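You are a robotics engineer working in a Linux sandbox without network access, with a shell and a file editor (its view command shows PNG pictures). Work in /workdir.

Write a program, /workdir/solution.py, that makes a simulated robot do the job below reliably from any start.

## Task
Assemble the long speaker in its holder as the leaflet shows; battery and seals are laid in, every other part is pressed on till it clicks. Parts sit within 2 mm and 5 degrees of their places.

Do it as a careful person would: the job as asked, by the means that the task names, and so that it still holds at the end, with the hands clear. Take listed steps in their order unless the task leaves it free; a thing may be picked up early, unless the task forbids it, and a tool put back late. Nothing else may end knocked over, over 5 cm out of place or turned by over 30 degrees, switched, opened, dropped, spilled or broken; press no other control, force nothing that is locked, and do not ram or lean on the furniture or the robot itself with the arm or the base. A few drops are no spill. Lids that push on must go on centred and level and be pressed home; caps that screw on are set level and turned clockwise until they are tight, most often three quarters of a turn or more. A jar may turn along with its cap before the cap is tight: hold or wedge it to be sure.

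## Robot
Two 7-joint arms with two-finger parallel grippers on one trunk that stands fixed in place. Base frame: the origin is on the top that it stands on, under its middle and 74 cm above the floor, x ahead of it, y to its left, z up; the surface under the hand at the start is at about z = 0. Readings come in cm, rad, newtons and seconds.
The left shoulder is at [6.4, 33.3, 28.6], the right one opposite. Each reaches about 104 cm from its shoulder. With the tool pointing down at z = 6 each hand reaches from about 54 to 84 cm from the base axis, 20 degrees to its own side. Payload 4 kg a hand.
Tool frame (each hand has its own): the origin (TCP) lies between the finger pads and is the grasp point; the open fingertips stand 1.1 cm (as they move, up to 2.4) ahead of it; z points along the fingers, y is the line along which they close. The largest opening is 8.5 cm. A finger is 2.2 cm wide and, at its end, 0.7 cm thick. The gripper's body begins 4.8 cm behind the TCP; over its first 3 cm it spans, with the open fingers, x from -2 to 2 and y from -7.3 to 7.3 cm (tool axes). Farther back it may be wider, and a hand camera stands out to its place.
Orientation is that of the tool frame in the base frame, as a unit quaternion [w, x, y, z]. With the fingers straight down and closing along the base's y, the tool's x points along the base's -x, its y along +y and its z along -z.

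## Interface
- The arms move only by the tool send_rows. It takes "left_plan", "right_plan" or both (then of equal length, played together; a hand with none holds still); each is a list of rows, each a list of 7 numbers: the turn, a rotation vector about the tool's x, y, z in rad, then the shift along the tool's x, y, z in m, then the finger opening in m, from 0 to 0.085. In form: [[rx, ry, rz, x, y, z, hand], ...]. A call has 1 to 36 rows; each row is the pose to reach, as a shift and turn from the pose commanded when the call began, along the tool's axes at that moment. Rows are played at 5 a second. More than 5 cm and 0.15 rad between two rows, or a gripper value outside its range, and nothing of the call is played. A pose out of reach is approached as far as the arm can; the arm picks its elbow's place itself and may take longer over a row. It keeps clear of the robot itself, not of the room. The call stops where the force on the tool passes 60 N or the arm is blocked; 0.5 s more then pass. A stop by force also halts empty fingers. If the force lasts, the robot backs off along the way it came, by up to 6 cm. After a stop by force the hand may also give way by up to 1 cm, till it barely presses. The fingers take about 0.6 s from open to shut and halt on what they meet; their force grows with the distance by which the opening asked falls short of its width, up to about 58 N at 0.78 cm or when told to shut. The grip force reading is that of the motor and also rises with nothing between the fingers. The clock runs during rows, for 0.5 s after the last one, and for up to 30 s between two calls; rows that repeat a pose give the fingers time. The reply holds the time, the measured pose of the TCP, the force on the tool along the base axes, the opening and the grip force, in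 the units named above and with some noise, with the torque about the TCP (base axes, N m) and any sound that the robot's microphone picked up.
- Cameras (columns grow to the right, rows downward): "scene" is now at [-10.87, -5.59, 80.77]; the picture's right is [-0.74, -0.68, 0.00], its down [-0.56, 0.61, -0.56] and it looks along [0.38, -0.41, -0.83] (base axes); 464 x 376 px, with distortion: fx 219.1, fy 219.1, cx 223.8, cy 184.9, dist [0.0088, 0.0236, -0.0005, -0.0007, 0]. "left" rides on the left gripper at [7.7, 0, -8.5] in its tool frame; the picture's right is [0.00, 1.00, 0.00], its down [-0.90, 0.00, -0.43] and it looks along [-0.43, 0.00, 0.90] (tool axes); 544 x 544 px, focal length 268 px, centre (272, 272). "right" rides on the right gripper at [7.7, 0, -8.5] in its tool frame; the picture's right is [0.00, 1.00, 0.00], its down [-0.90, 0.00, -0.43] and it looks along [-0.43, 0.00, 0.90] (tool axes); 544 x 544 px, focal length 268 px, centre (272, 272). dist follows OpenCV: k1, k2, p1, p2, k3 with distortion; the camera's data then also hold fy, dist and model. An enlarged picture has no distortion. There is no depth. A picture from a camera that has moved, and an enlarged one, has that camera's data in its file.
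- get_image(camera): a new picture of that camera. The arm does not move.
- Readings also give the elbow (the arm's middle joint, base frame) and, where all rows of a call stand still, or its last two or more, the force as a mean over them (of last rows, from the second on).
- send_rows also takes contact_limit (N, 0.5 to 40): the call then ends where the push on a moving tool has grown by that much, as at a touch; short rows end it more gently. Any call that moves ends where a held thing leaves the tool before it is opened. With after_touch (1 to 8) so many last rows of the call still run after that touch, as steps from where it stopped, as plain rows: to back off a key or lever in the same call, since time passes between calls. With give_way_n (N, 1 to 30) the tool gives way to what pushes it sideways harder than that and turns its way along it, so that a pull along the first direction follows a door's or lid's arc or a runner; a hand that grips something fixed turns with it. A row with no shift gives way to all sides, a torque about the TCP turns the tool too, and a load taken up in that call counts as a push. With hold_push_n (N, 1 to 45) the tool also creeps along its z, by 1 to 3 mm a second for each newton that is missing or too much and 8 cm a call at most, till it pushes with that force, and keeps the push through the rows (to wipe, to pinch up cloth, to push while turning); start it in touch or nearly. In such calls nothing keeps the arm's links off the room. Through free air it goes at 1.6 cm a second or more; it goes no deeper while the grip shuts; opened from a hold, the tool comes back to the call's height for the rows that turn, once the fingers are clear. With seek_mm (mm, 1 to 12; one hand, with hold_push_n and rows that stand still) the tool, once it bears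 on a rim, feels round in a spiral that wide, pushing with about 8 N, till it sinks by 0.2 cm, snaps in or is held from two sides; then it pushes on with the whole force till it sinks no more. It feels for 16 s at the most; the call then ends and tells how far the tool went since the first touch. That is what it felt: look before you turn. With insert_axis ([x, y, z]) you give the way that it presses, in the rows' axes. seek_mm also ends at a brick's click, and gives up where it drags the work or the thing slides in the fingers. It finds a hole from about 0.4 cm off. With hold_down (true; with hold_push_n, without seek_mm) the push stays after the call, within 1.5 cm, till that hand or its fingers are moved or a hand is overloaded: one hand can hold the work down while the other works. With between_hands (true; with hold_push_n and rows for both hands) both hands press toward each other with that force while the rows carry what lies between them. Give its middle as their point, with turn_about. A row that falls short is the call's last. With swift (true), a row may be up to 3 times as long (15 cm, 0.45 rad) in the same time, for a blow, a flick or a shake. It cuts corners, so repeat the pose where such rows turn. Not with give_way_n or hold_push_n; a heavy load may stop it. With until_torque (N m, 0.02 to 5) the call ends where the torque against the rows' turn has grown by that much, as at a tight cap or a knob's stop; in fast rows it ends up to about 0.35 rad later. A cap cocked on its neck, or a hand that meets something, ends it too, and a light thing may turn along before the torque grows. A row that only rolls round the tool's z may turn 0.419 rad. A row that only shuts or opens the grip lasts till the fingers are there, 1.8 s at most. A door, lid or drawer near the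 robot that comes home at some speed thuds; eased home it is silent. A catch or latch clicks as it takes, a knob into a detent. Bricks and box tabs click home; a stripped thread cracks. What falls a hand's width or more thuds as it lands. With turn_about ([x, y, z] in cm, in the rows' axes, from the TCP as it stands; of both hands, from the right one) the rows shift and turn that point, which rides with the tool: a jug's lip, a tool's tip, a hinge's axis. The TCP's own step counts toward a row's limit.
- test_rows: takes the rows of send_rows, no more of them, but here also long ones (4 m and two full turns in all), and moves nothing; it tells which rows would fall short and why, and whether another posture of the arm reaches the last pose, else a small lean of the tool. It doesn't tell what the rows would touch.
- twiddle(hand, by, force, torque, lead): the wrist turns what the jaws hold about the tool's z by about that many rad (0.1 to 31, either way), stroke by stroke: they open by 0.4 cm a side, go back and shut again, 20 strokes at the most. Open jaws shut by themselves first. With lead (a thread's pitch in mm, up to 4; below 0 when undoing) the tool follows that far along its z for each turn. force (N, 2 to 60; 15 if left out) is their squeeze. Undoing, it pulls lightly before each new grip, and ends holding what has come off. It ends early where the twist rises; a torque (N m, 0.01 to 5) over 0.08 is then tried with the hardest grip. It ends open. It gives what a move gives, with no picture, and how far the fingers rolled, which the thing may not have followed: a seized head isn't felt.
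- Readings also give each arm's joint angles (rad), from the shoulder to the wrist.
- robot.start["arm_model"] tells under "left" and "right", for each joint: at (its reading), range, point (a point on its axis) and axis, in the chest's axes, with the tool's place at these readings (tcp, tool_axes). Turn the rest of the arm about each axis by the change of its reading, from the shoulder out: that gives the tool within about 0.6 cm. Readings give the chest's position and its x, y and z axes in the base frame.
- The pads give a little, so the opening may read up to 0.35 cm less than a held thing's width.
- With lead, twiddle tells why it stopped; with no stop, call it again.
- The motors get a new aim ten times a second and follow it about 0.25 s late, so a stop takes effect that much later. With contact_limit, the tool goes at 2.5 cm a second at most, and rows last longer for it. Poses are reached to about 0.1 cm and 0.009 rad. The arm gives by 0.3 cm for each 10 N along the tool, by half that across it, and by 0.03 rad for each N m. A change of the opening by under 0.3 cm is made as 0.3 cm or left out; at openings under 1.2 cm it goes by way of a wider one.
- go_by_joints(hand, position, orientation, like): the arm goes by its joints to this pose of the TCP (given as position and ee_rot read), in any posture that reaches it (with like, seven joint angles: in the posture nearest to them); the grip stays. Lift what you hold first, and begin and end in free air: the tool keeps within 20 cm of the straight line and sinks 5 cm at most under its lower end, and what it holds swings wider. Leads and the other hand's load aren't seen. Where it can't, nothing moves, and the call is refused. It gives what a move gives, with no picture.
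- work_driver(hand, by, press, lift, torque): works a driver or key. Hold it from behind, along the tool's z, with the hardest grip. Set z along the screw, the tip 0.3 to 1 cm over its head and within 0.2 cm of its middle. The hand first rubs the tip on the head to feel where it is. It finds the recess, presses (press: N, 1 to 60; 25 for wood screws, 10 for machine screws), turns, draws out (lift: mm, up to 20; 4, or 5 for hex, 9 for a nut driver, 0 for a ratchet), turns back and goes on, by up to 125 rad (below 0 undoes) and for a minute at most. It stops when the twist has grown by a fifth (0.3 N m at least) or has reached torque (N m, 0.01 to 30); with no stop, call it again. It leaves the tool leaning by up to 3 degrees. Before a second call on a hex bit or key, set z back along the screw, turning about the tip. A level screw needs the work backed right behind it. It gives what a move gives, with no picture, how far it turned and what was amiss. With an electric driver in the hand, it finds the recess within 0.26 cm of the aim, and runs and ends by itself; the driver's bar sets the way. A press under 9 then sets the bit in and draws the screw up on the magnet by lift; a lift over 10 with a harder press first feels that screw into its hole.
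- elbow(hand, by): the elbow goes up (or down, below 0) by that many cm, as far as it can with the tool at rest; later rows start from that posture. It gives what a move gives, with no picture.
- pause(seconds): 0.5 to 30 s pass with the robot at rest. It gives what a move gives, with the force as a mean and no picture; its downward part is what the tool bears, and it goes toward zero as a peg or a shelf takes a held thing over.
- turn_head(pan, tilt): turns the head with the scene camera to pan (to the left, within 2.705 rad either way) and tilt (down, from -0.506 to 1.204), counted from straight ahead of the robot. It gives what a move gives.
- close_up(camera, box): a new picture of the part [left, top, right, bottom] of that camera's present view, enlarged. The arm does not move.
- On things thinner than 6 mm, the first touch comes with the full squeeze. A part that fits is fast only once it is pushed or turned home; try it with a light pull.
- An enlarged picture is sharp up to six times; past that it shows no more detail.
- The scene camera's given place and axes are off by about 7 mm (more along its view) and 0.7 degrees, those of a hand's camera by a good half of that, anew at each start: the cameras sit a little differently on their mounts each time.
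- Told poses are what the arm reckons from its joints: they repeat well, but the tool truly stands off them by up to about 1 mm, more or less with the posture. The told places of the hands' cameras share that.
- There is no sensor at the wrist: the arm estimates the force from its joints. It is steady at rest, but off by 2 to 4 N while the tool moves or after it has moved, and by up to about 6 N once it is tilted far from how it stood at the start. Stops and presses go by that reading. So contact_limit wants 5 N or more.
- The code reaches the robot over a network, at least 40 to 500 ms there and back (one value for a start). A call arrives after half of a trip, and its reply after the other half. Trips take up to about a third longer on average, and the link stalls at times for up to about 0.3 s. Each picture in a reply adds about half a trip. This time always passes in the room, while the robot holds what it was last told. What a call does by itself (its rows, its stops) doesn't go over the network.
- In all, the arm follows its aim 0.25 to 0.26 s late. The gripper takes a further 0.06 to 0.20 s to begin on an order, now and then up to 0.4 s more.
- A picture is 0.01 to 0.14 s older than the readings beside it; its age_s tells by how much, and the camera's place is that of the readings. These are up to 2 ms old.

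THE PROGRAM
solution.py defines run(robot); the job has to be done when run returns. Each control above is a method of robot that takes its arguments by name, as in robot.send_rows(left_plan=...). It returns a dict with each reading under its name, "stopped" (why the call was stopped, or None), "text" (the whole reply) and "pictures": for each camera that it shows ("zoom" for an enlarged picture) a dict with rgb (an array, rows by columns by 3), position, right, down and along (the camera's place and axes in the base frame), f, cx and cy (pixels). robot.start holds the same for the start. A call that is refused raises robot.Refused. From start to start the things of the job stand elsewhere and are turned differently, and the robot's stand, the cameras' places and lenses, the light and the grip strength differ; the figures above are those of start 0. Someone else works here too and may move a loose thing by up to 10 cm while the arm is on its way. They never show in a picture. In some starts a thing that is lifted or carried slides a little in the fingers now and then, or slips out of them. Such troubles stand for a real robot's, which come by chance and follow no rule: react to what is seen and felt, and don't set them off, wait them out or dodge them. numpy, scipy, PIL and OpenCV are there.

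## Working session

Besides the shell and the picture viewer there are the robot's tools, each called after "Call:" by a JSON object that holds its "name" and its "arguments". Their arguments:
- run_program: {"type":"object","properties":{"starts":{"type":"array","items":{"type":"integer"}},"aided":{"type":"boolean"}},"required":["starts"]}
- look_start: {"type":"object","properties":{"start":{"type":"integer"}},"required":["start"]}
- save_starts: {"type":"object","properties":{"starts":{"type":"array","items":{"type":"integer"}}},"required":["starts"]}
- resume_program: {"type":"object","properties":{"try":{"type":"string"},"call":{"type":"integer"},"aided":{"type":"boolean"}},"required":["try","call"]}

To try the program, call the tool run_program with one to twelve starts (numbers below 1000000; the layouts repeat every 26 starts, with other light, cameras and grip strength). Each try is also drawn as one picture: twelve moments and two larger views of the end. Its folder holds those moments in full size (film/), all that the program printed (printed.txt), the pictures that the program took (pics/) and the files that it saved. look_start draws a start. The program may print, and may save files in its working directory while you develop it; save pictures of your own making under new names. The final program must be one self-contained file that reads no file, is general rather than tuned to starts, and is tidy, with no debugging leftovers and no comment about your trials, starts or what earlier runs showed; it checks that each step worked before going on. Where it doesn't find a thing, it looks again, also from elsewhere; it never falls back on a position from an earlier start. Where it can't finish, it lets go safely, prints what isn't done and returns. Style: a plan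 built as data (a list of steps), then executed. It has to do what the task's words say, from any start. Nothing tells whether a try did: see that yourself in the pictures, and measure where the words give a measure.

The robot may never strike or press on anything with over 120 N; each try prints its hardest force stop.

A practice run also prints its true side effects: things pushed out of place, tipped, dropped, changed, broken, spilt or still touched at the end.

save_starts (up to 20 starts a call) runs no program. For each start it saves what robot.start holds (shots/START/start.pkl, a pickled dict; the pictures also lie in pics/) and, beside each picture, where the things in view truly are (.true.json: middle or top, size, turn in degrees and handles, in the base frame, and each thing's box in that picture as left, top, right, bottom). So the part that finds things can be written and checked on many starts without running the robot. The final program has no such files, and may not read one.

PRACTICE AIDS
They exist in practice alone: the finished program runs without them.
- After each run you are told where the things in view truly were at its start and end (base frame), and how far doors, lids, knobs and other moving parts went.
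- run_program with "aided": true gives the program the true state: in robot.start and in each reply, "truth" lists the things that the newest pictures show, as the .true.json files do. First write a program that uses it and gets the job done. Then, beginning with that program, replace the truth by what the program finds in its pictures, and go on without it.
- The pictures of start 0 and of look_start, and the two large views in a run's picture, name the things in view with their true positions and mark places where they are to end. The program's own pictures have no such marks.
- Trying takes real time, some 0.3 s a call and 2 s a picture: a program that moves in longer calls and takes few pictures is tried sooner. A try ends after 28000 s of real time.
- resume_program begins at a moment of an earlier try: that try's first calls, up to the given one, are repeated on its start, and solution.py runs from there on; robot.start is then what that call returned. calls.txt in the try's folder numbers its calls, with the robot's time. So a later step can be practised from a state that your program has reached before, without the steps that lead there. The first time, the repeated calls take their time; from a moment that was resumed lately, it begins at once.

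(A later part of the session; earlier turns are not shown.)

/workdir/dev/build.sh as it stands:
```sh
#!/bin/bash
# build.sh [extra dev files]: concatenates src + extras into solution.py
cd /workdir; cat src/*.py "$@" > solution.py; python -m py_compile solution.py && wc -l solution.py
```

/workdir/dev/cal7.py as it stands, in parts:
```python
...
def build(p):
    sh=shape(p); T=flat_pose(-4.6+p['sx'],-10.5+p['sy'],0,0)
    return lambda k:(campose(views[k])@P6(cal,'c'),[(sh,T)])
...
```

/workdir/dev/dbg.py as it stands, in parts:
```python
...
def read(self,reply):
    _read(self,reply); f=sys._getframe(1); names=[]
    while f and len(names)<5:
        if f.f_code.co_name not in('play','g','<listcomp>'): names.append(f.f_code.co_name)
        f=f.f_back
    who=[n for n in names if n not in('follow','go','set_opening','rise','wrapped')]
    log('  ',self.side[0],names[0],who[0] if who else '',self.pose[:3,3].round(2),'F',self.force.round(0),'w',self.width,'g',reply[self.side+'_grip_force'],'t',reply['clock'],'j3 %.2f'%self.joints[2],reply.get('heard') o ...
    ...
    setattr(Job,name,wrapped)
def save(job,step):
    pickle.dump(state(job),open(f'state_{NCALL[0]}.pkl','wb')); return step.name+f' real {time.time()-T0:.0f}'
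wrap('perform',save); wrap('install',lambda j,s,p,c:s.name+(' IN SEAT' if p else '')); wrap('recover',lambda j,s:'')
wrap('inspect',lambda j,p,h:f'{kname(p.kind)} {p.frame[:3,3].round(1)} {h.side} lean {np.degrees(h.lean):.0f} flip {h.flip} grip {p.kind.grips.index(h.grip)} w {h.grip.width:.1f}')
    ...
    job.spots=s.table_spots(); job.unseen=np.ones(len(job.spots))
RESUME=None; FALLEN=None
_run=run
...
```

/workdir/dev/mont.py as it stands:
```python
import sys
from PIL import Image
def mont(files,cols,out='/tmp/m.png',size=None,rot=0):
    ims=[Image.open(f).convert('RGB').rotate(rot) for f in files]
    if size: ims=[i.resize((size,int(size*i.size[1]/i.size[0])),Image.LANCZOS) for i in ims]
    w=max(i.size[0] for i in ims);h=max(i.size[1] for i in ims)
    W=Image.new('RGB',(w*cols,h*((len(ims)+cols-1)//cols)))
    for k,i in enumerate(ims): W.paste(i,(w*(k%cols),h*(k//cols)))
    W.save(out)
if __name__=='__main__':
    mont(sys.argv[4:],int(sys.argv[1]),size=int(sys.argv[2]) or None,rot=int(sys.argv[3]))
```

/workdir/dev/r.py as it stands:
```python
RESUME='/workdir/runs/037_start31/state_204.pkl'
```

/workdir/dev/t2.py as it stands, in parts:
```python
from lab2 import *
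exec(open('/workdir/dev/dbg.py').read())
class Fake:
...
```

View /workdir/runs/040_start31/film.png

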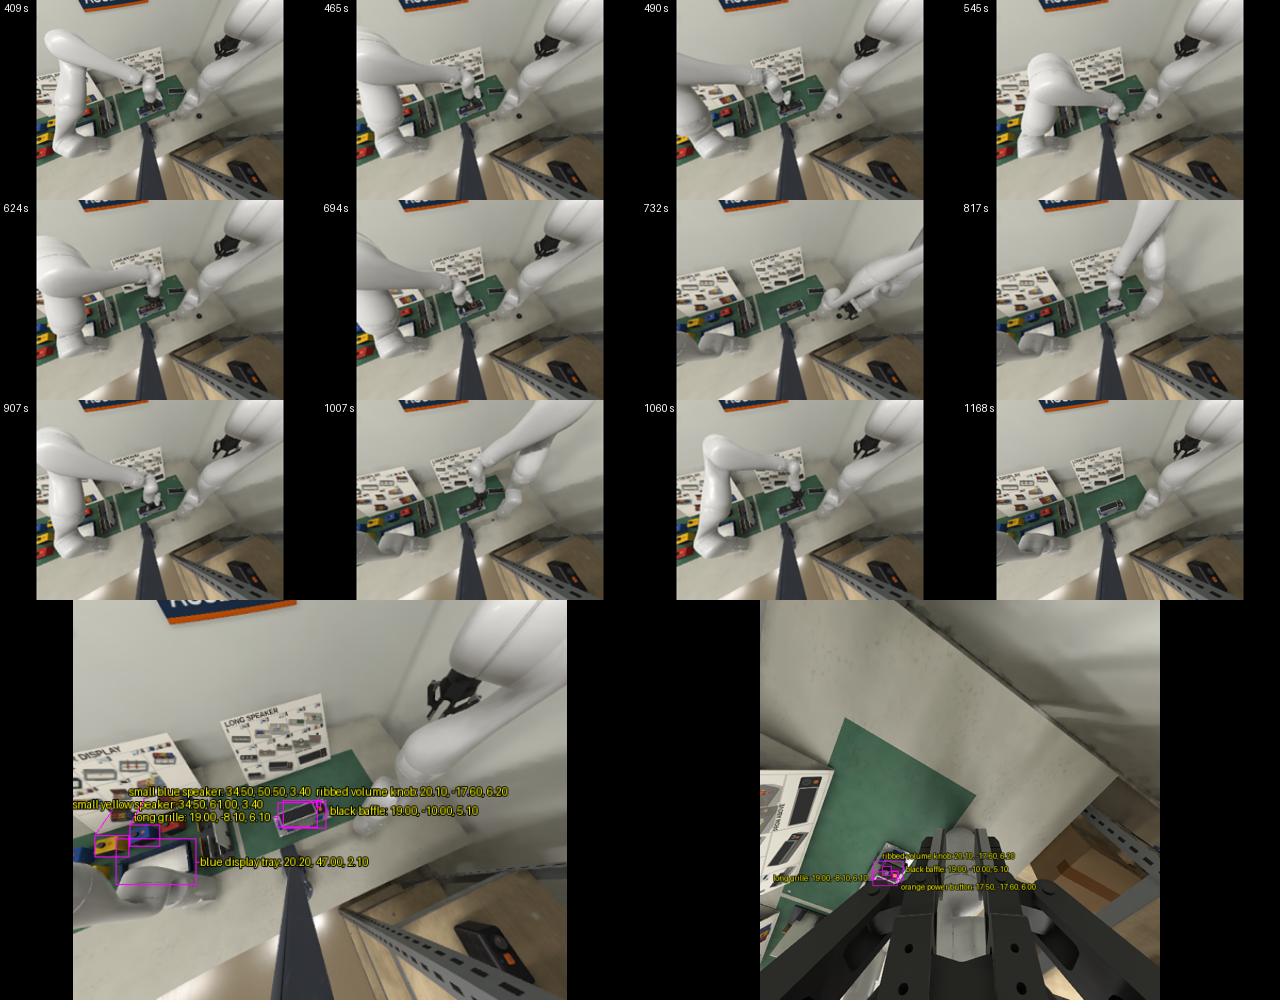

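```bash
cd /workdir
python - <<'E'
p='dev/dbg.py'; s=open(p).read()
s=s.replace("RESUME=None; FALLEN=None","RESUME=None; FALLEN=None; UNTIL=99")
s=s.replace("""def save(job,step):
""","""def save(job,step):
    if len(job.scene.done)>=UNTIL: raise SystemError('enough')
""")
open(p,'w').write(s)
E
ls runs/035_start27/*sight_held_clip.pkl runs/037_start29/*sight_held_clip.pkl runs/037_start32/*sight_shell*.pkl
echo "RESUME='/workdir/runs/037_start29/036_sight_held_clip.pkl'; FALLEN=115; UNTIL=2" > dev/r.py && dev/build.sh dev/dbg.py dev/r.py; grep -n "^\[11[0-9]\]" runs/037_start29/log.txt | cut -c1-200
```

```text
runs/035_start27/074_sight_held_clip.pkl
runs/037_start29/034_sight_held_clip.pkl
runs/037_start29/036_sight_held_clip.pkl
runs/037_start32/024_sight_shell_shell.pkl
runs/037_start32/025_sight_shell_shell.pkl
runs/037_start32/030_sight_shell_shell.pkl
1881 solution.py
132:[110]    r follow take [ 25.09 -20.14   4.36] F [ 1. -0.  3.] w 2.09 g 0.0 t 234.2 j3 0.04  
133:[111]    r follow take [ 25.11 -20.14   3.47] F [ 0. -1.  3.] w 2.09 g 0.0 t 235.6 j3 0.05  
134:[112]    r set_opening take [ 25.11 -20.16   3.51] F [ 0. -1.  5.] w 1.4 g 19.4 t 236.9 j3 0.04  
135:[113] FIT  sight_held match 0.69 [-0.005 -0.013 -0.    -0.001  0.008  0.016]
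136:[113] FIND 036_sight_held_clip match 0.77 [-0.018 -0.029 -0.011  0.033  0.019  0.012] at [ 24.99 -20.14  -0.01] -89
137:[114]    r follow take [ 25.07 -20.16   5.01] F [-1. -0.  1.] w 1.4 g 19.1 t 238.6 j3 0.04  
138:[115]    r follow glide [ 26.53 -26.22  11.05] F [-2. -0.  1.] w 0.84 g 0.1 t 241.6 j3 -0.01  stopped in row 12 (right hand): the held thing left the tool
139:[115] TROUBLE it is not between the fingers
140:[115] RECOVER 
141:[116]    r set_opening free_hand [ 26.5  -26.25  11.04] F [-2.  0.  1.] w 1.16 g 0.0 t 242.6 j3 -0.01  
142:[117]    r follow free_hand [ 26.49 -26.22  15.55] F [-1. -2. -1.] w 1.16 g 0.0 t 245.3 j3 -0.01  
143:[118]    r follow swing [ 26.48 -26.22  15.53] F [-1. -2. -1.] w 8.53 g 0.2 t 249.4 j3 -0.01  
144:[119]    r swing_to swing_to [ 31.83 -25.09  37.99] F [ 0. -1. -2.] w 8.53 g 0.1 t 256.6 j3 -0.00  
```

Call:
{"name": "resume_program", "arguments": {"try": "037_start29", "call": 115}}

```text
start 29: the program ran to its end; ended at 611 s after 134 calls; force stops 0; side effects: none; picture: runs/041_start29/film.png
truly, at the start (base frame, cm): battery pack middle [20.8, -22.1, 0.8], turned -117.0 degrees; orange seal middle [51.8, -70.1, 0.2], turned 52.0 degrees; orange seal middle [16.3, -77.5, 0.2], turned 178.0 degrees; white battery clip middle [14.4, -32.5, 0.7], turned 101.0 degrees; circuit board middle [38.2, -17.7, 2.2], turned -147.0 degrees; red wireless module middle [29.8, -22.8, 0.5], turned 22.0 degrees; black baffle middle [39.3, -38.2, 0.9], turned -94.0 degrees; bar driver middle [26.4, -74.4, 1.3], turned -21.0 degrees; bar driver middle [13.8, -42.1, 1.3], turned 47.0 degrees; silver bass disc middle [10.7, -64.7, 0.8], turned 7.0 degrees; ribbed volume knob middle [43.9, -53.2,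 0.8], turned -127.0 degrees; orange power button middle [28.0, -63.0, 0.6], turned -2.0 degrees; long grille middle [34.9, -65.2, 0.8], turned -82.0 degrees; header card middle [36.5, -8.8, 7.4], turned -180.0 degrees; short divider middle [43.6, 0.8, 2.1], turned -180.0 degrees; leaflet middle [62.9, 17.0, 13.3], turned -90.0 degrees
truly, at the end (base frame, cm): battery pack middle [29.0, -35.1, 2.0], turned 90.0 degrees; orange seal middle [51.8, -70.1, 0.2], turned 52.0 degrees; orange seal middle [16.3, -77.5, 0.2], turned 178.0 degrees; white battery clip middle [18.1, -25.8, 0.7], turned 47.0 degrees; circuit board middle [38.2, -17.7, 2.2], turned -147.0 degrees; red wireless module middle [29.8, -22.8, 0.5], turned 22.0 degrees; black baffle middle [39.3, -38.2, 0.9], turned -94.0 degrees; bar driver middle [26.4, -74.4, 1.3], turned -21.0 degrees; bar driver middle [13.8, -42.1, 1.3], turned 47.0 degrees; silver bass disc middle [10.7, -64.7, 0.8], turned 7.0 degrees; ribbed volume knob middle [43.9, -53.2, 0.8], turned -127.0 degrees; orange power button middle [28.0, -63.0, 0.6], turned -2.0 degrees; long grille middle [34.9, -65.2, 0.8], turned -82.0 degrees; long grey shell middle [29.0, -40.0, 2.8], turned -90.0 degrees
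battery clip: resumed after a fall
battery clip: it is no longer where it was
battery clip: the right hand did not arrive: stopped in row 2 (right hand): the force on the tool changed by as much as was asked; the commanded pose now lies on the row's line, as far along as the tool got
battery clip: it is not between the fingers
battery clip: it is no longer where it was
battery clip: the fingers meet something
battery clip: the right hand did not arrive: stopped in row 3 (right hand): the force on the tool changed by as much as was asked; the commanded pose now lies on the row's line, as far along as the tool got
Stopped: the battery clip could not be put in
Not done: battery clip, board, module, baffle, first seal, second seal, first driver, second driver, bass disc, button, knob, grille.
real 590 calls 249
```

```bash
cd /workdir && grep -v "^\[[0-9]*\]    [lr] \(swing_to\)" runs/041_start29/log.txt | cut -c1-170 | head -150
```

```text
[115]    l __init__ __init__ [13.1  59.01 38.56] F [2. 0. 0.] w 2.39 g 0.0 t 241.6 j3 0.05  stopped in row 12 (right hand): the held thing left the tool
[115]    r __init__ __init__ [ 26.53 -26.15  11.06] F [-2. -0.  1.] w 0.84 g 0.1 t 241.6 j3 -0.01  stopped in row 12 (right hand): the held thing left the tool
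[115] PERFORM battery clip real 167
[115] INSTALL battery clip
[115] TROUBLE resumed after a fall
[115] RECOVER 
[116]    r set_opening free_hand [ 26.51 -26.23  11.03] F [-2. -0.  1.] w 1.16 g 0.1 t 242.8 j3 -0.01  
[117]    r follow free_hand [ 26.53 -26.24  15.56] F [-1. -2. -0.] w 1.16 g 0.0 t 245.3 j3 -0.01  
[118]    r follow swing [ 26.52 -26.24  15.53] F [-1. -3. -0.] w 8.53 g 0.1 t 250.4 j3 -0.01  
[120]    r follow swing [ 33.02 -33.05  37.97] F [-1. -0.  1.] w 8.53 g 0.2 t 256.0 j3 -0.04  
[124] ROUND 001_round right [ 33. -33.  38.]
[124] FIND 002_take_stock_baffle match 0.49 [ 0.077  0.068  0.    -0.    -0.    -0.   ] at [ 39.43 -38.4    0.  ] -94
[124]   seen clip 0.47@18.1,-26.0 0.25@55.9,-19.5 0.23@16.0,-76.8 0.15@-5.1,-54.7
[124]   seen clip1 0.54@18.2,-26.0 0.28@21.8,-75.5 0.26@31.1,-76.8 0.22@25.9,-28.0
[124]   seen clip2 0.45@17.9,-26.2 0.29@16.7,-76.6 0.21@31.1,-78.2 0.20@56.0,-19.4
[124]   seen clip3 0.56@53.6,-62.8 0.28@18.6,-25.7 0.25@35.8,-56.6 0.22@19.3,-27.1
[124]   seen clip 0.75@25.4,-49.6 0.54@33.2,-29.8 0.48@32.5,-50.4 0.41@25.4,-29.8
[124]   seen clip1 0.48@32.5,-50.4 0.40@33.3,-43.0 0.34@33.3,-29.8 0.33@25.3,-29.5
[124]   seen clip2 0.55@32.8,-44.3 0.44@32.8,-30.3 0.43@32.5,-49.4 0.40@25.7,-30.2
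[124]   seen clip3 0.51@33.3,-30.3 0.51@33.3,-49.6 0.48@25.8,-35.5 0.42@33.6,-48.6
[125]     zoom clip 0.75@25.5,-49.5
[125]     zoom clip2 0.49@25.3,-49.7
[125]     zoom clip3 0.22@25.6,-49.3
[125] IDENT 003_identify_clip match 0.75 at [ 25.53 -49.5    1.41] 0 tilt 1
[125] INSTALL battery clip
[125] INSPECT clip [ 25.5 -49.5   1.4] right lean -5 flip False grip 0 w 1.4
[126]    r follow swing [ 33.04 -33.02  37.98] F [-1. -0.  1.] w 3.88 g 0.0 t 273.4 j3 -0.04  
[128]    r follow swing [ 25.49 -49.58   9.37] F [ 0. -1.  3.] w 3.88 g 0.1 t 280.1 j3 -0.05  
[129] FIND 004_inspect_clip match 0.32 [ 0.51   0.443 -0.392  0.033 -0.047 -0.008] at [ 25.03 -49.94   1.01] 180
[129]     zoom clip 0.39@27.6,-47.4 0.23@26.2,-51.0 0.22@26.4,-52.2 0.21@25.3,-51.9
[129]     zoom clip1 0.16@25.3,-50.6 0.14@25.5,-49.6 0.06@25.9,-52.1
[129]     zoom clip2 0.32@25.5,-51.4 0.18@25.7,-49.4 0.18@25.6,-52.3 0.13@24.6,-50.4
[129]     zoom clip3 0.22@25.8,-52.3 0.16@25.6,-49.6 0.14@26.0,-51.5
[129] IDENT 005_identify_clip2 match 0.43 at [ 25.52 -51.7    2.27] 90 tilt 17
[129] INSPECT clip2 [ 25.5 -51.7   2.3] right lean 0 flip True grip 6 w 2.9
[130]    r follow glide [ 25.66 -52.01   9.95] F [ 0. -1.  2.] w 5.4 g 0.1 t 292.8 j3 -0.01  
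[131] FIND 006_inspect_clip2 match 0.33 [ 0.416  0.055  0.273 -0.047  0.07  -0.027] at [ 25.59 -52.17   2.41] -92
[131] TROUBLE it is no longer where it was
[131] RECOVER 
[132]    r set_opening free_hand [ 25.69 -52.05  10.  ] F [ 0. -0.  2.] w 5.68 g 0.0 t 294.5 j3 -0.01  
[133]    r follow free_hand [ 25.73 -52.06  14.53] F [ 1. -1. -0.] w 5.68 g 0.1 t 297.1 j3 -0.02  
[134]    r follow swing [ 25.72 -52.04  14.5 ] F [ 2. -1. -1.] w 8.48 g 0.1 t 302.4 j3 -0.02  
[136]    r follow swing [ 22.8  -54.16  38.  ] F [-1. -2. -1.] w 8.48 g 0.0 t 311.4 j3 0.04  
[140] ROUND 007_round right [ 23. -54.  38.]
[140]   seen clip 0.35@14.5,-67.2 0.32@14.2,-66.3 0.25@15.7,-77.4 0.22@16.8,-78.0
[140]   seen clip1 0.54@18.0,-26.0 0.25@21.3,-76.1 0.23@20.6,-75.3 0.21@19.6,-72.0
[140]   seen clip2 0.27@14.0,-66.7 0.24@19.2,-75.8 0.24@8.2,-63.4 0.21@55.5,-65.3
[140]   seen clip3 0.38@53.2,-55.5 0.30@53.0,-58.4 0.29@17.7,-26.3 0.28@19.5,-28.0
[140]   seen clip 0.41@25.3,-29.9 0.39@31.2,-39.6 0.37@25.6,-51.2 0.33@25.6,-30.6
[140]   seen clip1 0.45@24.8,-30.6 0.40@25.7,-30.7 0.35@24.8,-43.8 0.32@25.3,-51.2
[140]   seen clip2 0.45@25.3,-31.2 0.44@25.3,-44.5 0.43@25.3,-48.9 0.39@25.3,-35.4
[140]   seen clip3 0.55@33.0,-44.6 0.35@24.8,-51.0 0.30@31.1,-47.2 0.27@24.8,-30.5
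[141]     zoom clip 0.47@32.7,-43.9 0.08@30.7,-45.0 0.04@30.6,-44.0
[141]     zoom clip2 0.15@32.6,-44.4 0.02@30.7,-43.3
[141]     zoom clip3 0.25@32.6,-44.5 0.14@32.8,-42.2 0.10@30.7,-43.5 0.10@30.7,-45.3
[141] IDENT 008_identify_clip match 0.55 at [ 32.99 -43.98   1.07] -180 tilt 13
[142]     zoom clip 0.18@19.4,-26.7 0.07@15.6,-24.6 0.06@18.7,-28.7 0.02@15.6,-26.1
[142]     zoom clip1 0.47@18.0,-26.0 0.18@18.8,-25.1 0.18@19.5,-27.0 0.12@20.5,-27.7
[142]     zoom clip2 0.14@19.8,-27.9 0.13@20.1,-25.1 0.08@16.6,-25.8 0.07@18.8,-28.3
[142]     zoom clip3 0.16@19.1,-27.1 0.15@17.2,-25.4 0.14@17.7,-26.3 0.11@19.5,-28.0
[142] IDENT 009_identify_clip1 match 0.47 at [ 17.98 -26.    -0.  ] 46 tilt 0
[143]     zoom clip 0.45@25.6,-29.8 0.24@24.9,-29.8 0.14@25.2,-30.6
[143]     zoom clip1 0.37@25.7,-30.7 0.31@24.8,-30.6 0.18@23.5,-31.0
[143]     zoom clip2 0.29@25.3,-30.9
[143]     zoom clip3 0.48@24.9,-30.3 0.41@24.9,-29.2 0.28@25.7,-31.0 0.21@26.1,-29.2
[143] IDENT 010_identify_clip3 match 0.49 at [ 24.87 -30.33   1.02] 90 tilt 3
[144]     zoom clip 0.26@25.3,-41.8 0.11@25.0,-43.9 0.06@25.2,-44.5
[144]     zoom clip1 0.23@25.7,-41.9 0.23@25.7,-43.8
[144]     zoom clip2 0.32@25.3,-44.4 0.30@25.3,-42.0 0.04@27.6,-43.1
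[144]     zoom clip3 0.29@24.9,-44.5 0.16@25.7,-42.0
[144] IDENT 011_identify_clip3 match 0.49 at [ 24.84 -44.39   0.95] 0 tilt 5
[145]     zoom clip 0.18@25.0,-49.5
[145]     zoom clip1 0.18@25.9,-49.5 0.14@27.1,-51.1
[145]     zoom clip2 0.34@25.4,-48.9 0.19@25.4,-50.6
[145]     zoom clip3 0.21@26.3,-50.3 0.20@24.7,-50.9
[145] IDENT 012_identify_clip2 match 0.45 at [ 25.37 -48.81   1.38] 90 tilt 3
[146]     zoom clip 0.50@33.0,-40.6 0.49@33.0,-39.1 0.32@31.2,-39.6 0.09@31.0,-42.2
[146]     zoom clip1 0.28@31.0,-42.3 0.20@32.8,-38.8 0.20@32.8,-39.9 0.09@33.9,-39.1
[146]     zoom clip3 0.25@31.2,-37.3 0.18@31.0,-40.0 0.11@31.1,-42.3
[146] IDENT 013_identify_clip match 0.60 at [ 32.96 -41.03   1.15] 0 tilt 9
[146] INSTALL battery clip
[146] INSPECT clip [ 33.  -41.    1.2] right lean -5 flip False grip 0 w 1.4
[147]    r follow swing [ 22.82 -54.14  37.97] F [-1. -2. -1.] w 3.92 g 0.1 t 342.2 j3 0.04  
[150]    r follow swing [ 32.49 -41.29   9.05] F [-1. -2.  3.] w 3.92 g 0.1 t 352.4 j3 0.04  
[151] FIND 014_inspect_clip match 0.43 [-0.156 -0.088  0.056 -0.005  0.02  -0.001] at [ 33.11 -40.94   1.23] 180
[151]     zoom clip 0.09@31.2,-42.2 0.03@32.7,-39.5 0.01@32.7,-42.4
[151]     zoom clip1 0.17@32.9,-43.4 0.15@33.0,-39.3 0.14@33.0,-42.3
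[151]     zoom clip2 0.20@32.7,-42.6 0.05@30.9,-39.7 0.02@30.9,-41.9
[151]     zoom clip3 0.24@32.5,-44.1 0.12@33.0,-43.1
[151] IDENT 015_identify_clip3 match 0.29 at [ 32.6  -44.24   2.2 ] 0 tilt 5
[152]    r follow take [ 32.41 -41.27   7.21] F [-2. -1.  1.] w 2.16 g 0.8 t 357.9 j3 0.11  stopped in row 2 (right hand): TOUCH
[152] TROUBLE the right hand did not arrive: stopped in row 2 (right hand): the force on the tool changed by as much as was asked; the commanded pose now lies on the row'
[152] RECOVER 
[153]    r set_opening free_hand [ 32.49 -41.24   7.23] F [-0. -1.  2.] w 2.44 g 0.0 t 358.9 j3 0.11  
[154]    r follow free_hand [ 32.52 -41.24  11.76] F [-1. -1. -1.] w 2.44 g 0.0 t 361.6 j3 -0.02  
[155]    r follow swing [ 32.5  -41.24  13.25] F [-0. -1. -0.] w 8.53 g 0.0 t 366.3 j3 -0.04  
[158]    r follow swing [ 31.84 -40.96  38.04] F [ 0. -1.  1.] w 8.53 g 0.1 t 374.0 j3 -0.01  
[162] ROUND 016_round right [ 32. -41.  38.]
[162] INSTALL battery clip
[162] INSPECT clip [ 33.1 -40.9   1.2] right lean 5 flip False grip 0 w 1.4
[163]    r follow swing [ 31.81 -40.98  38.04] F [ 0. -1.  1.] w 3.88 g 0.2 t 380.7 j3 -0.01  
[166]    r follow swing [ 32.5  -41.2    9.15] F [-0. -0.  3.] w 3.88 g 0.1 t 387.6 j3 0.12  
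[167] FIND 017_inspect_clip match 0.53 [0.013 0.534 1.242 0.019 0.009 0.002] at [ 32.91 -40.48   2.49] 0
[168]    r follow take [ 32.34 -40.85   6.77] F [ 1. -1.  4.] w 2.09 g 0.0 t 390.0 j3 0.19  
[169]    r follow take [ 32.37 -40.85   5.9 ] F [-4. -0.  6.] w 2.11 g 1.4 t 391.4 j3 0.22  
[170]    r set_opening take [ 31.96 -40.8    5.86] F [-10.  -4.   2.] w 1.12 g 5.6 t 392.8 j3 0.21  
[171] FIT  sight_held match 0.38 [ 0.123  0.007 -0.005  0.001  0.006  0.006]
[171] FIND 018_sight_held_clip match 0.41 [ 0.107 -0.103 -0.123  0.015  0.017  0.005] at [ 33.04 -40.57   2.38] 0
[172]    r follow take [ 31.98 -40.72   7.21] F [-6.  1. -3.] w 1.08 g 3.1 t 394.6 j3 0.20  
[172] TROUBLE it is not between the fingers
[172] RECOVER 
[173]    r set_opening free_hand [ 31.96 -40.73   7.2 ] F [-0. -1. -0.] w 1.36 g 0.0 t 396.4 j3 0.20  
[174]    r follow free_hand [ 32.22 -40.85  11.8 ] F [-1. -0.  1.] w 1.36 g 0.0 t 398.9 j3 0.12  
[175]    r follow swing [ 32.36 -40.84  13.42] F [ 1. -0.  2.] w 8.48 g 0.0 t 404.3 j3 0.11  
[178]    r follow swing [ 31.78 -40.98  38.01] F [-2. -2.  0.] w 8.48 g 0.1 t 411.1 j3 0.01  
[182] ROUND 019_round right [ 32. -41.  38.]
[182]   seen clip 0.55@18.0,-26.1 0.29@19.9,-77.5 0.28@19.1,-78.5 0.28@16.0,-77.1
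[182]   seen clip1 0.53@18.0,-26.1 0.24@26.4,-27.8 0.22@28.7,-27.8 0.18@21.7,-15.1
[182]   seen clip2 0.52@17.9,-26.1 0.26@16.3,-76.8 0.26@19.5,-77.8 0.22@18.6,-27.3
[182]   seen clip3 0.37@18.3,-26.2 0.37@19.2,-27.0 0.37@19.9,-27.6 0.27@38.7,-19.8
[182]   seen clip 0.54@25.4,-49.4 0.54@32.5,-50.6 0.45@32.4,-29.3 0.40@25.4,-30.8
[182]   seen clip1 0.43@32.5,-50.8 0.42@33.2,-30.2 0.36@33.3,-50.0 0.33@25.4,-30.8
[182]   seen clip2 0.58@32.7,-35.9 0.51@32.7,-31.6 0.47@26.1,-29.6 0.43@32.5,-49.2
[182]   seen clip3 0.55@25.8,-31.5 0.53@25.8,-35.9 0.44@33.2,-29.7 0.44@25.8,-48.5
[183]     zoom clip 0.40@32.6,-36.6 0.37@32.7,-35.8 0.15@33.9,-36.5
[183]     zoom clip1 0.26@33.2,-36.5 0.22@33.3,-38.5
[183]     zoom clip2 0.53@32.7,-35.9 0.40@32.7,-38.6 0.37@32.7,-37.3 0.11@33.9,-36.5
[183]     zoom clip3 0.34@33.5,-34.5 0.32@33.5,-33.8 0.23@33.5,-38.6 0.21@33.2,-35.9
[183] IDENT 020_identify_clip2 match 0.56 at [ 32.65 -35.85   0.68] 90 tilt 6
[184]     zoom clip 0.38@18.0,-26.1 0.16@16.8,-26.2 0.09@19.1,-28.5 0.08@19.1,-23.8
[184]     zoom clip1 0.53@18.1,-26.0 0.13@19.9,-23.9 0.07@19.1,-28.4
[184]     zoom clip2 0.34@17.9,-26.2 0.18@19.9,-27.8 0.13@20.1,-25.1 0.11@19.0,-27.5
[184]     zoom clip3 0.29@19.2,-27.0 0.23@18.3,-26.2 0.15@16.8,-25.5 0.13@19.7,-25.6
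[184] IDENT 021_identify_clip1 match 0.53 at [ 18.07 -26.03  -0.01] 46 tilt 0
[185]     zoom clip 0.33@25.5,-30.8 0.19@25.6,-29.8 0.14@25.4,-29.0 0.14@26.3,-29.3
[185]     zoom clip1 0.21@25.9,-30.1 0.11@25.4,-29.0
[185]     zoom clip2 0.24@25.5,-29.8
[185]     zoom clip3 0.50@26.1,-29.2
[185] IDENT 022_identify_clip2 match 0.52 at [ 25.25 -30.3    0.11] 90 tilt 16
[186]     zoom clip 0.55@26.9,-50.8 0.39@25.3,-49.5 0.26@25.6,-50.7
[186]     zoom clip1 0.23@25.3,-50.0
[186]     zoom clip2 0.26@25.6,-51.0 0.25@25.1,-50.0
[186]     zoom clip3 0.39@26.8,-50.5 0.16@27.5,-51.1 0.14@26.1,-51.1
[186] IDENT 023_identify_clip3 match 0.56 at [ 26.52 -50.16   1.19] 88 tilt 4
[187]     zoom clip 0.44@32.7,-48.7 0.41@32.4,-50.6
[187]     zoom clip1 0.26@33.4,-49.9
[187]     zoom clip2 0.49@32.7,-49.2
[187]     zoom clip3 0.27@33.4,-48.6 0.22@33.5,-50.2
[187] IDENT 024_identify_clip2 match 0.52 at [ 32.68 -49.17   0.8 ] 90 tilt 6
[188]     zoom clip 0.59@25.4,-38.3 0.56@25.4,-36.6
```

```bash
cd /workdir/runs/041_start29 && python ../../dev/mont.py 4 400 0 003_identify*.jpg 004_*.jpg 008_*.jpg 009_*.jpg 013_*.jpg 014_*.jpg 020_*.jpg 021_*.jpg 022*.jpg 023*.jpg 024*.jpg 017*.jpg
```

```text
(no output)
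```

View /tmp/m.png

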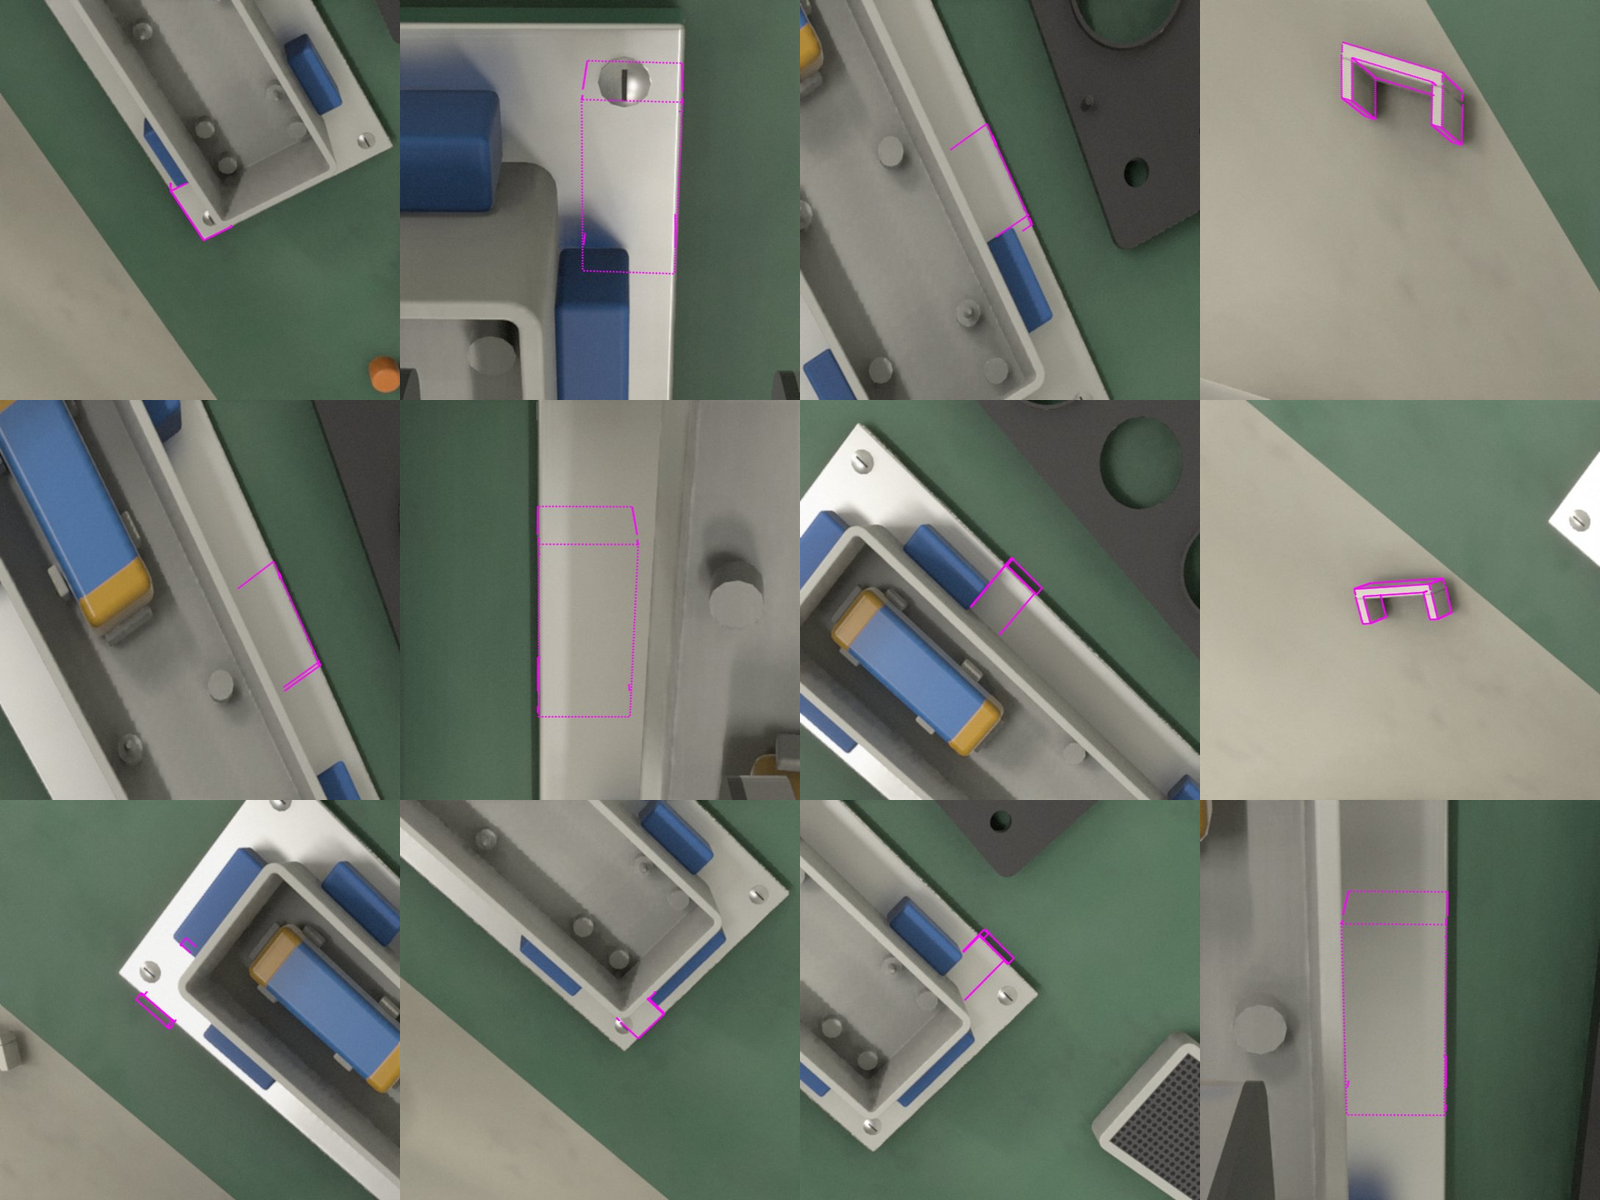

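View /workdir/runs/041_start29/001_round.jpg

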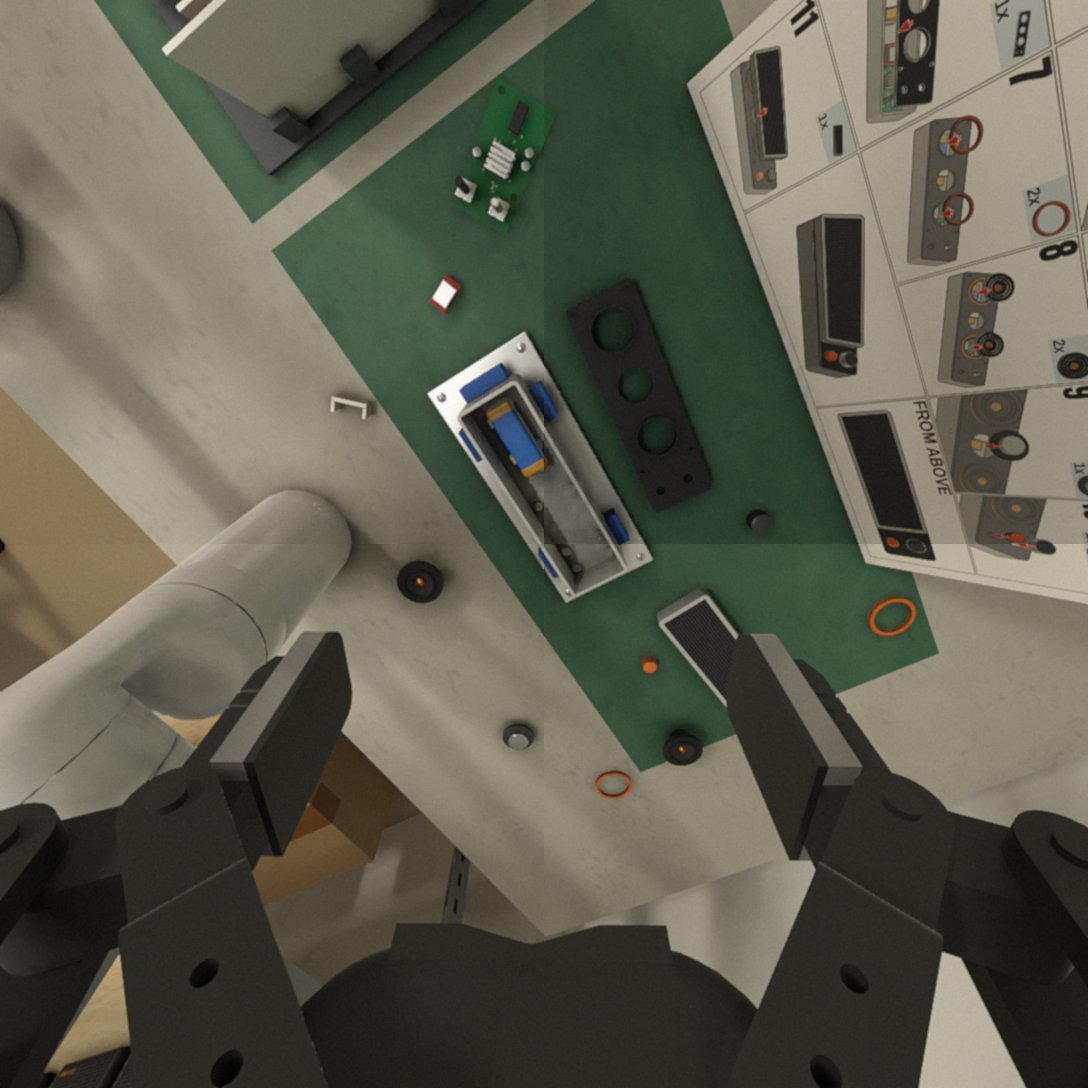

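```bash
cd /workdir && cat dev/lab2.py dev/t16.py dev/t18.py; ls runs/037_start32/*.pkl | tail -22; ls runs/035_start27/*.pkl | tail -12
```

```text
import sys,pickle,glob,json,os,time
sys.path.insert(0,'/workdir/dev')
for _f in sorted(glob.glob('/workdir/src/*.py')): exec(compile(open(_f).read(),_f,'exec'))
from PIL import Image
from mont import mont
np.set_printoptions(precision=3,suppress=True,linewidth=200)
def kname(k): return k.name.replace(' ','_')+(str(lies_of(k).index(k)) if k.righting else '')
BYNAME={**{k.name:k for k in KINDS},**{kname(k):k for k in KINDS+TOPPLED}}
def load(f): return pickle.load(open(f,'rb'))
def overlay(v,objs,name,gamma=.7,scale=1):
    im=(255*(v.rgb/255.)**gamma).astype(np.uint8); im=cv2.resize(im,None,fx=scale,fy=scale,interpolation=cv2.INTER_CUBIC)
    for sh,T in objs:
        for u in (v.edges(sh,T)[1]+.5)*scale-.5: cv2.circle(im,(int(u[0]*16),int(u[1]*16)),12,(255,0,255),-1,cv2.LINE_AA,4)
    Image.fromarray(im).save(name); return name
def kept(f):
    d=load(f); rgb=d['rgb'] if 'rgb' in d else cv2.imdecode(d['png'],1)
    v=View(dict(rgb=rgb,f=d['f'],cx=d['c'][0],cy=d['c'][1]),d['camera'],[(gripper_shape(round(d.get('width',8.5),1)),d['tool'])] if d.get('tool') is not None else []); v.d=d; return v
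def scene_of(d):
    s=Scene(); s.loose=[Part(BYNAME[k],f) for k,f in d['loose']]; s.done=tuple(PLAN[:d['done']]); s.shell=d['shell']; s.bench=d['bench']
    if s.bench is not None: s.furniture+=[(SURROUNDINGS,s.bench)]+[(LEAFLET,f) for f in d['leaf']]
    return s
def ray(v,u): return v.camera[:3,:3]@np.r_[(np.array(u)-v.centre)/v.focal,1]
def ground(v,u,z=0): r=ray(v,u); return v.eye+r*(z-v.eye[2])/r[2]
def tri(*vu):
    A=0;b=0
    for v,u in vu: r=unit(ray(v,u)); M=np.eye(3)-np.outer(r,r); A=A+M; b=b+M@v.eye
    return np.linalg.solve(A,b)
exec(open('/workdir/dev/lab2.py').read())
# tumbled clip in overview pictures
for f,at in (('035_start27/075',None),('037_start29/037',(18.1,-25.8)),('037_start32/031',(19.6,-9.5)),('037_start32/033',(19.6,-9.5)),('037_start32/035',(19.6,-9.5))):
    v=kept(f'/workdir/runs/{f}_round.pkl'); sc=scene_of(v.d['state']); sc.loose=[p for p in sc.loose if p.kind is not CLIP]
    v.hiders=v.hiders[:1]+sc.things()
    print(f,at)
    table=carry(sc.bench,lattice(range(-30,58,3),range(-33,41,3),0)); deck=carry(sc.shell,lattice(range(-10,11,2),(-3.6,-1.2,1.2,3.6),1.3))
    for k in lies_of(CLIP):
      for spots in (table,deck):
        t=time.time(); r=sightings(v,k.shape,k.turns,spots[v.shows(spots+.5*UP)],sc.things())
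        print('  ',k.shape.high.round(1),spots[0,2].round(1),' '.join('%.2f@%.1f,%.1f,%.1f/%d'%(x.match,*x.frame[:3,3],np.degrees(yaw_of(x.frame))) for x in r[:4]),'%.1fs'%(time.time()-t))
exec(open('/workdir/dev/lab2.py').read())
# regression: identify() on old confirm_part pictures
for run in sys.argv[1:]:
  last=None
  for f in sorted(glob.glob(f'/workdir/runs/{run}/*confirm_part*.pkl'))[:26]:
    v=kept(f); sc=scene_of(v.d['state']); k=BYNAME[f.split('confirm_part_')[1][:-4]]; v.hiders+=sc.things()
    t=time.time(); found,kind=identify(v,[k],on_table(v.d['before'])[:3,3],sc.things())
    print(os.path.basename(f)[:3],k.name,'%.2f->%.2f'%(v.d['match'],found.match),'%.2f %d'%(gap(found.frame,v.d['frame']),np.degrees(yaw_of(found.frame)-yaw_of(v.d['frame']))%(360/k.turns) if k.turns<3 else 0),'%.1fs'%(time.time()-t),end=' | ')
  print()
runs/037_start32/019_confirm_part_knob.pkl
runs/037_start32/020_confirm_part_clip.pkl
runs/037_start32/021_take_battery.pkl
runs/037_start32/022_sight_held_battery.pkl
runs/037_start32/023_sight_held_battery.pkl
runs/037_start32/024_sight_shell_shell.pkl
runs/037_start32/025_sight_shell_shell.pkl
runs/037_start32/026_check_seated_battery.pkl
runs/037_start32/027_take_clip.pkl
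runs/037_start32/028_sight_held_clip.pkl
runs/037_start32/029_sight_held_clip.pkl
runs/037_start32/030_sight_shell_shell.pkl
runs/037_start32/031_round.pkl
runs/037_start32/032_take_clip.pkl
runs/037_start32/033_round.pkl
runs/037_start32/034_round.pkl
runs/037_start32/035_round.pkl
runs/037_start32/036_round.pkl
runs/037_start32/037_round.pkl
runs/037_start32/038_round.pkl
runs/037_start32/state_27.pkl
runs/037_start32/state_51.pkl
runs/035_start27/440_take_stock_grille.pkl
runs/035_start27/441_take_stock_baffle.pkl
runs/035_start27/442_take_stock_board.pkl
runs/035_start27/443_take_stock_seal.pkl
runs/035_start27/444_take_stock_bass_disc.pkl
runs/035_start27/445_take_stock_module.pkl
runs/035_start27/446_take_stock_button.pkl
runs/035_start27/447_take_stock_knob.pkl
runs/035_start27/448_take_stock_seal.pkl
runs/035_start27/449_confirm_part_clip.pkl
runs/035_start27/state_68.pkl
runs/035_start27/state_90.pkl
```

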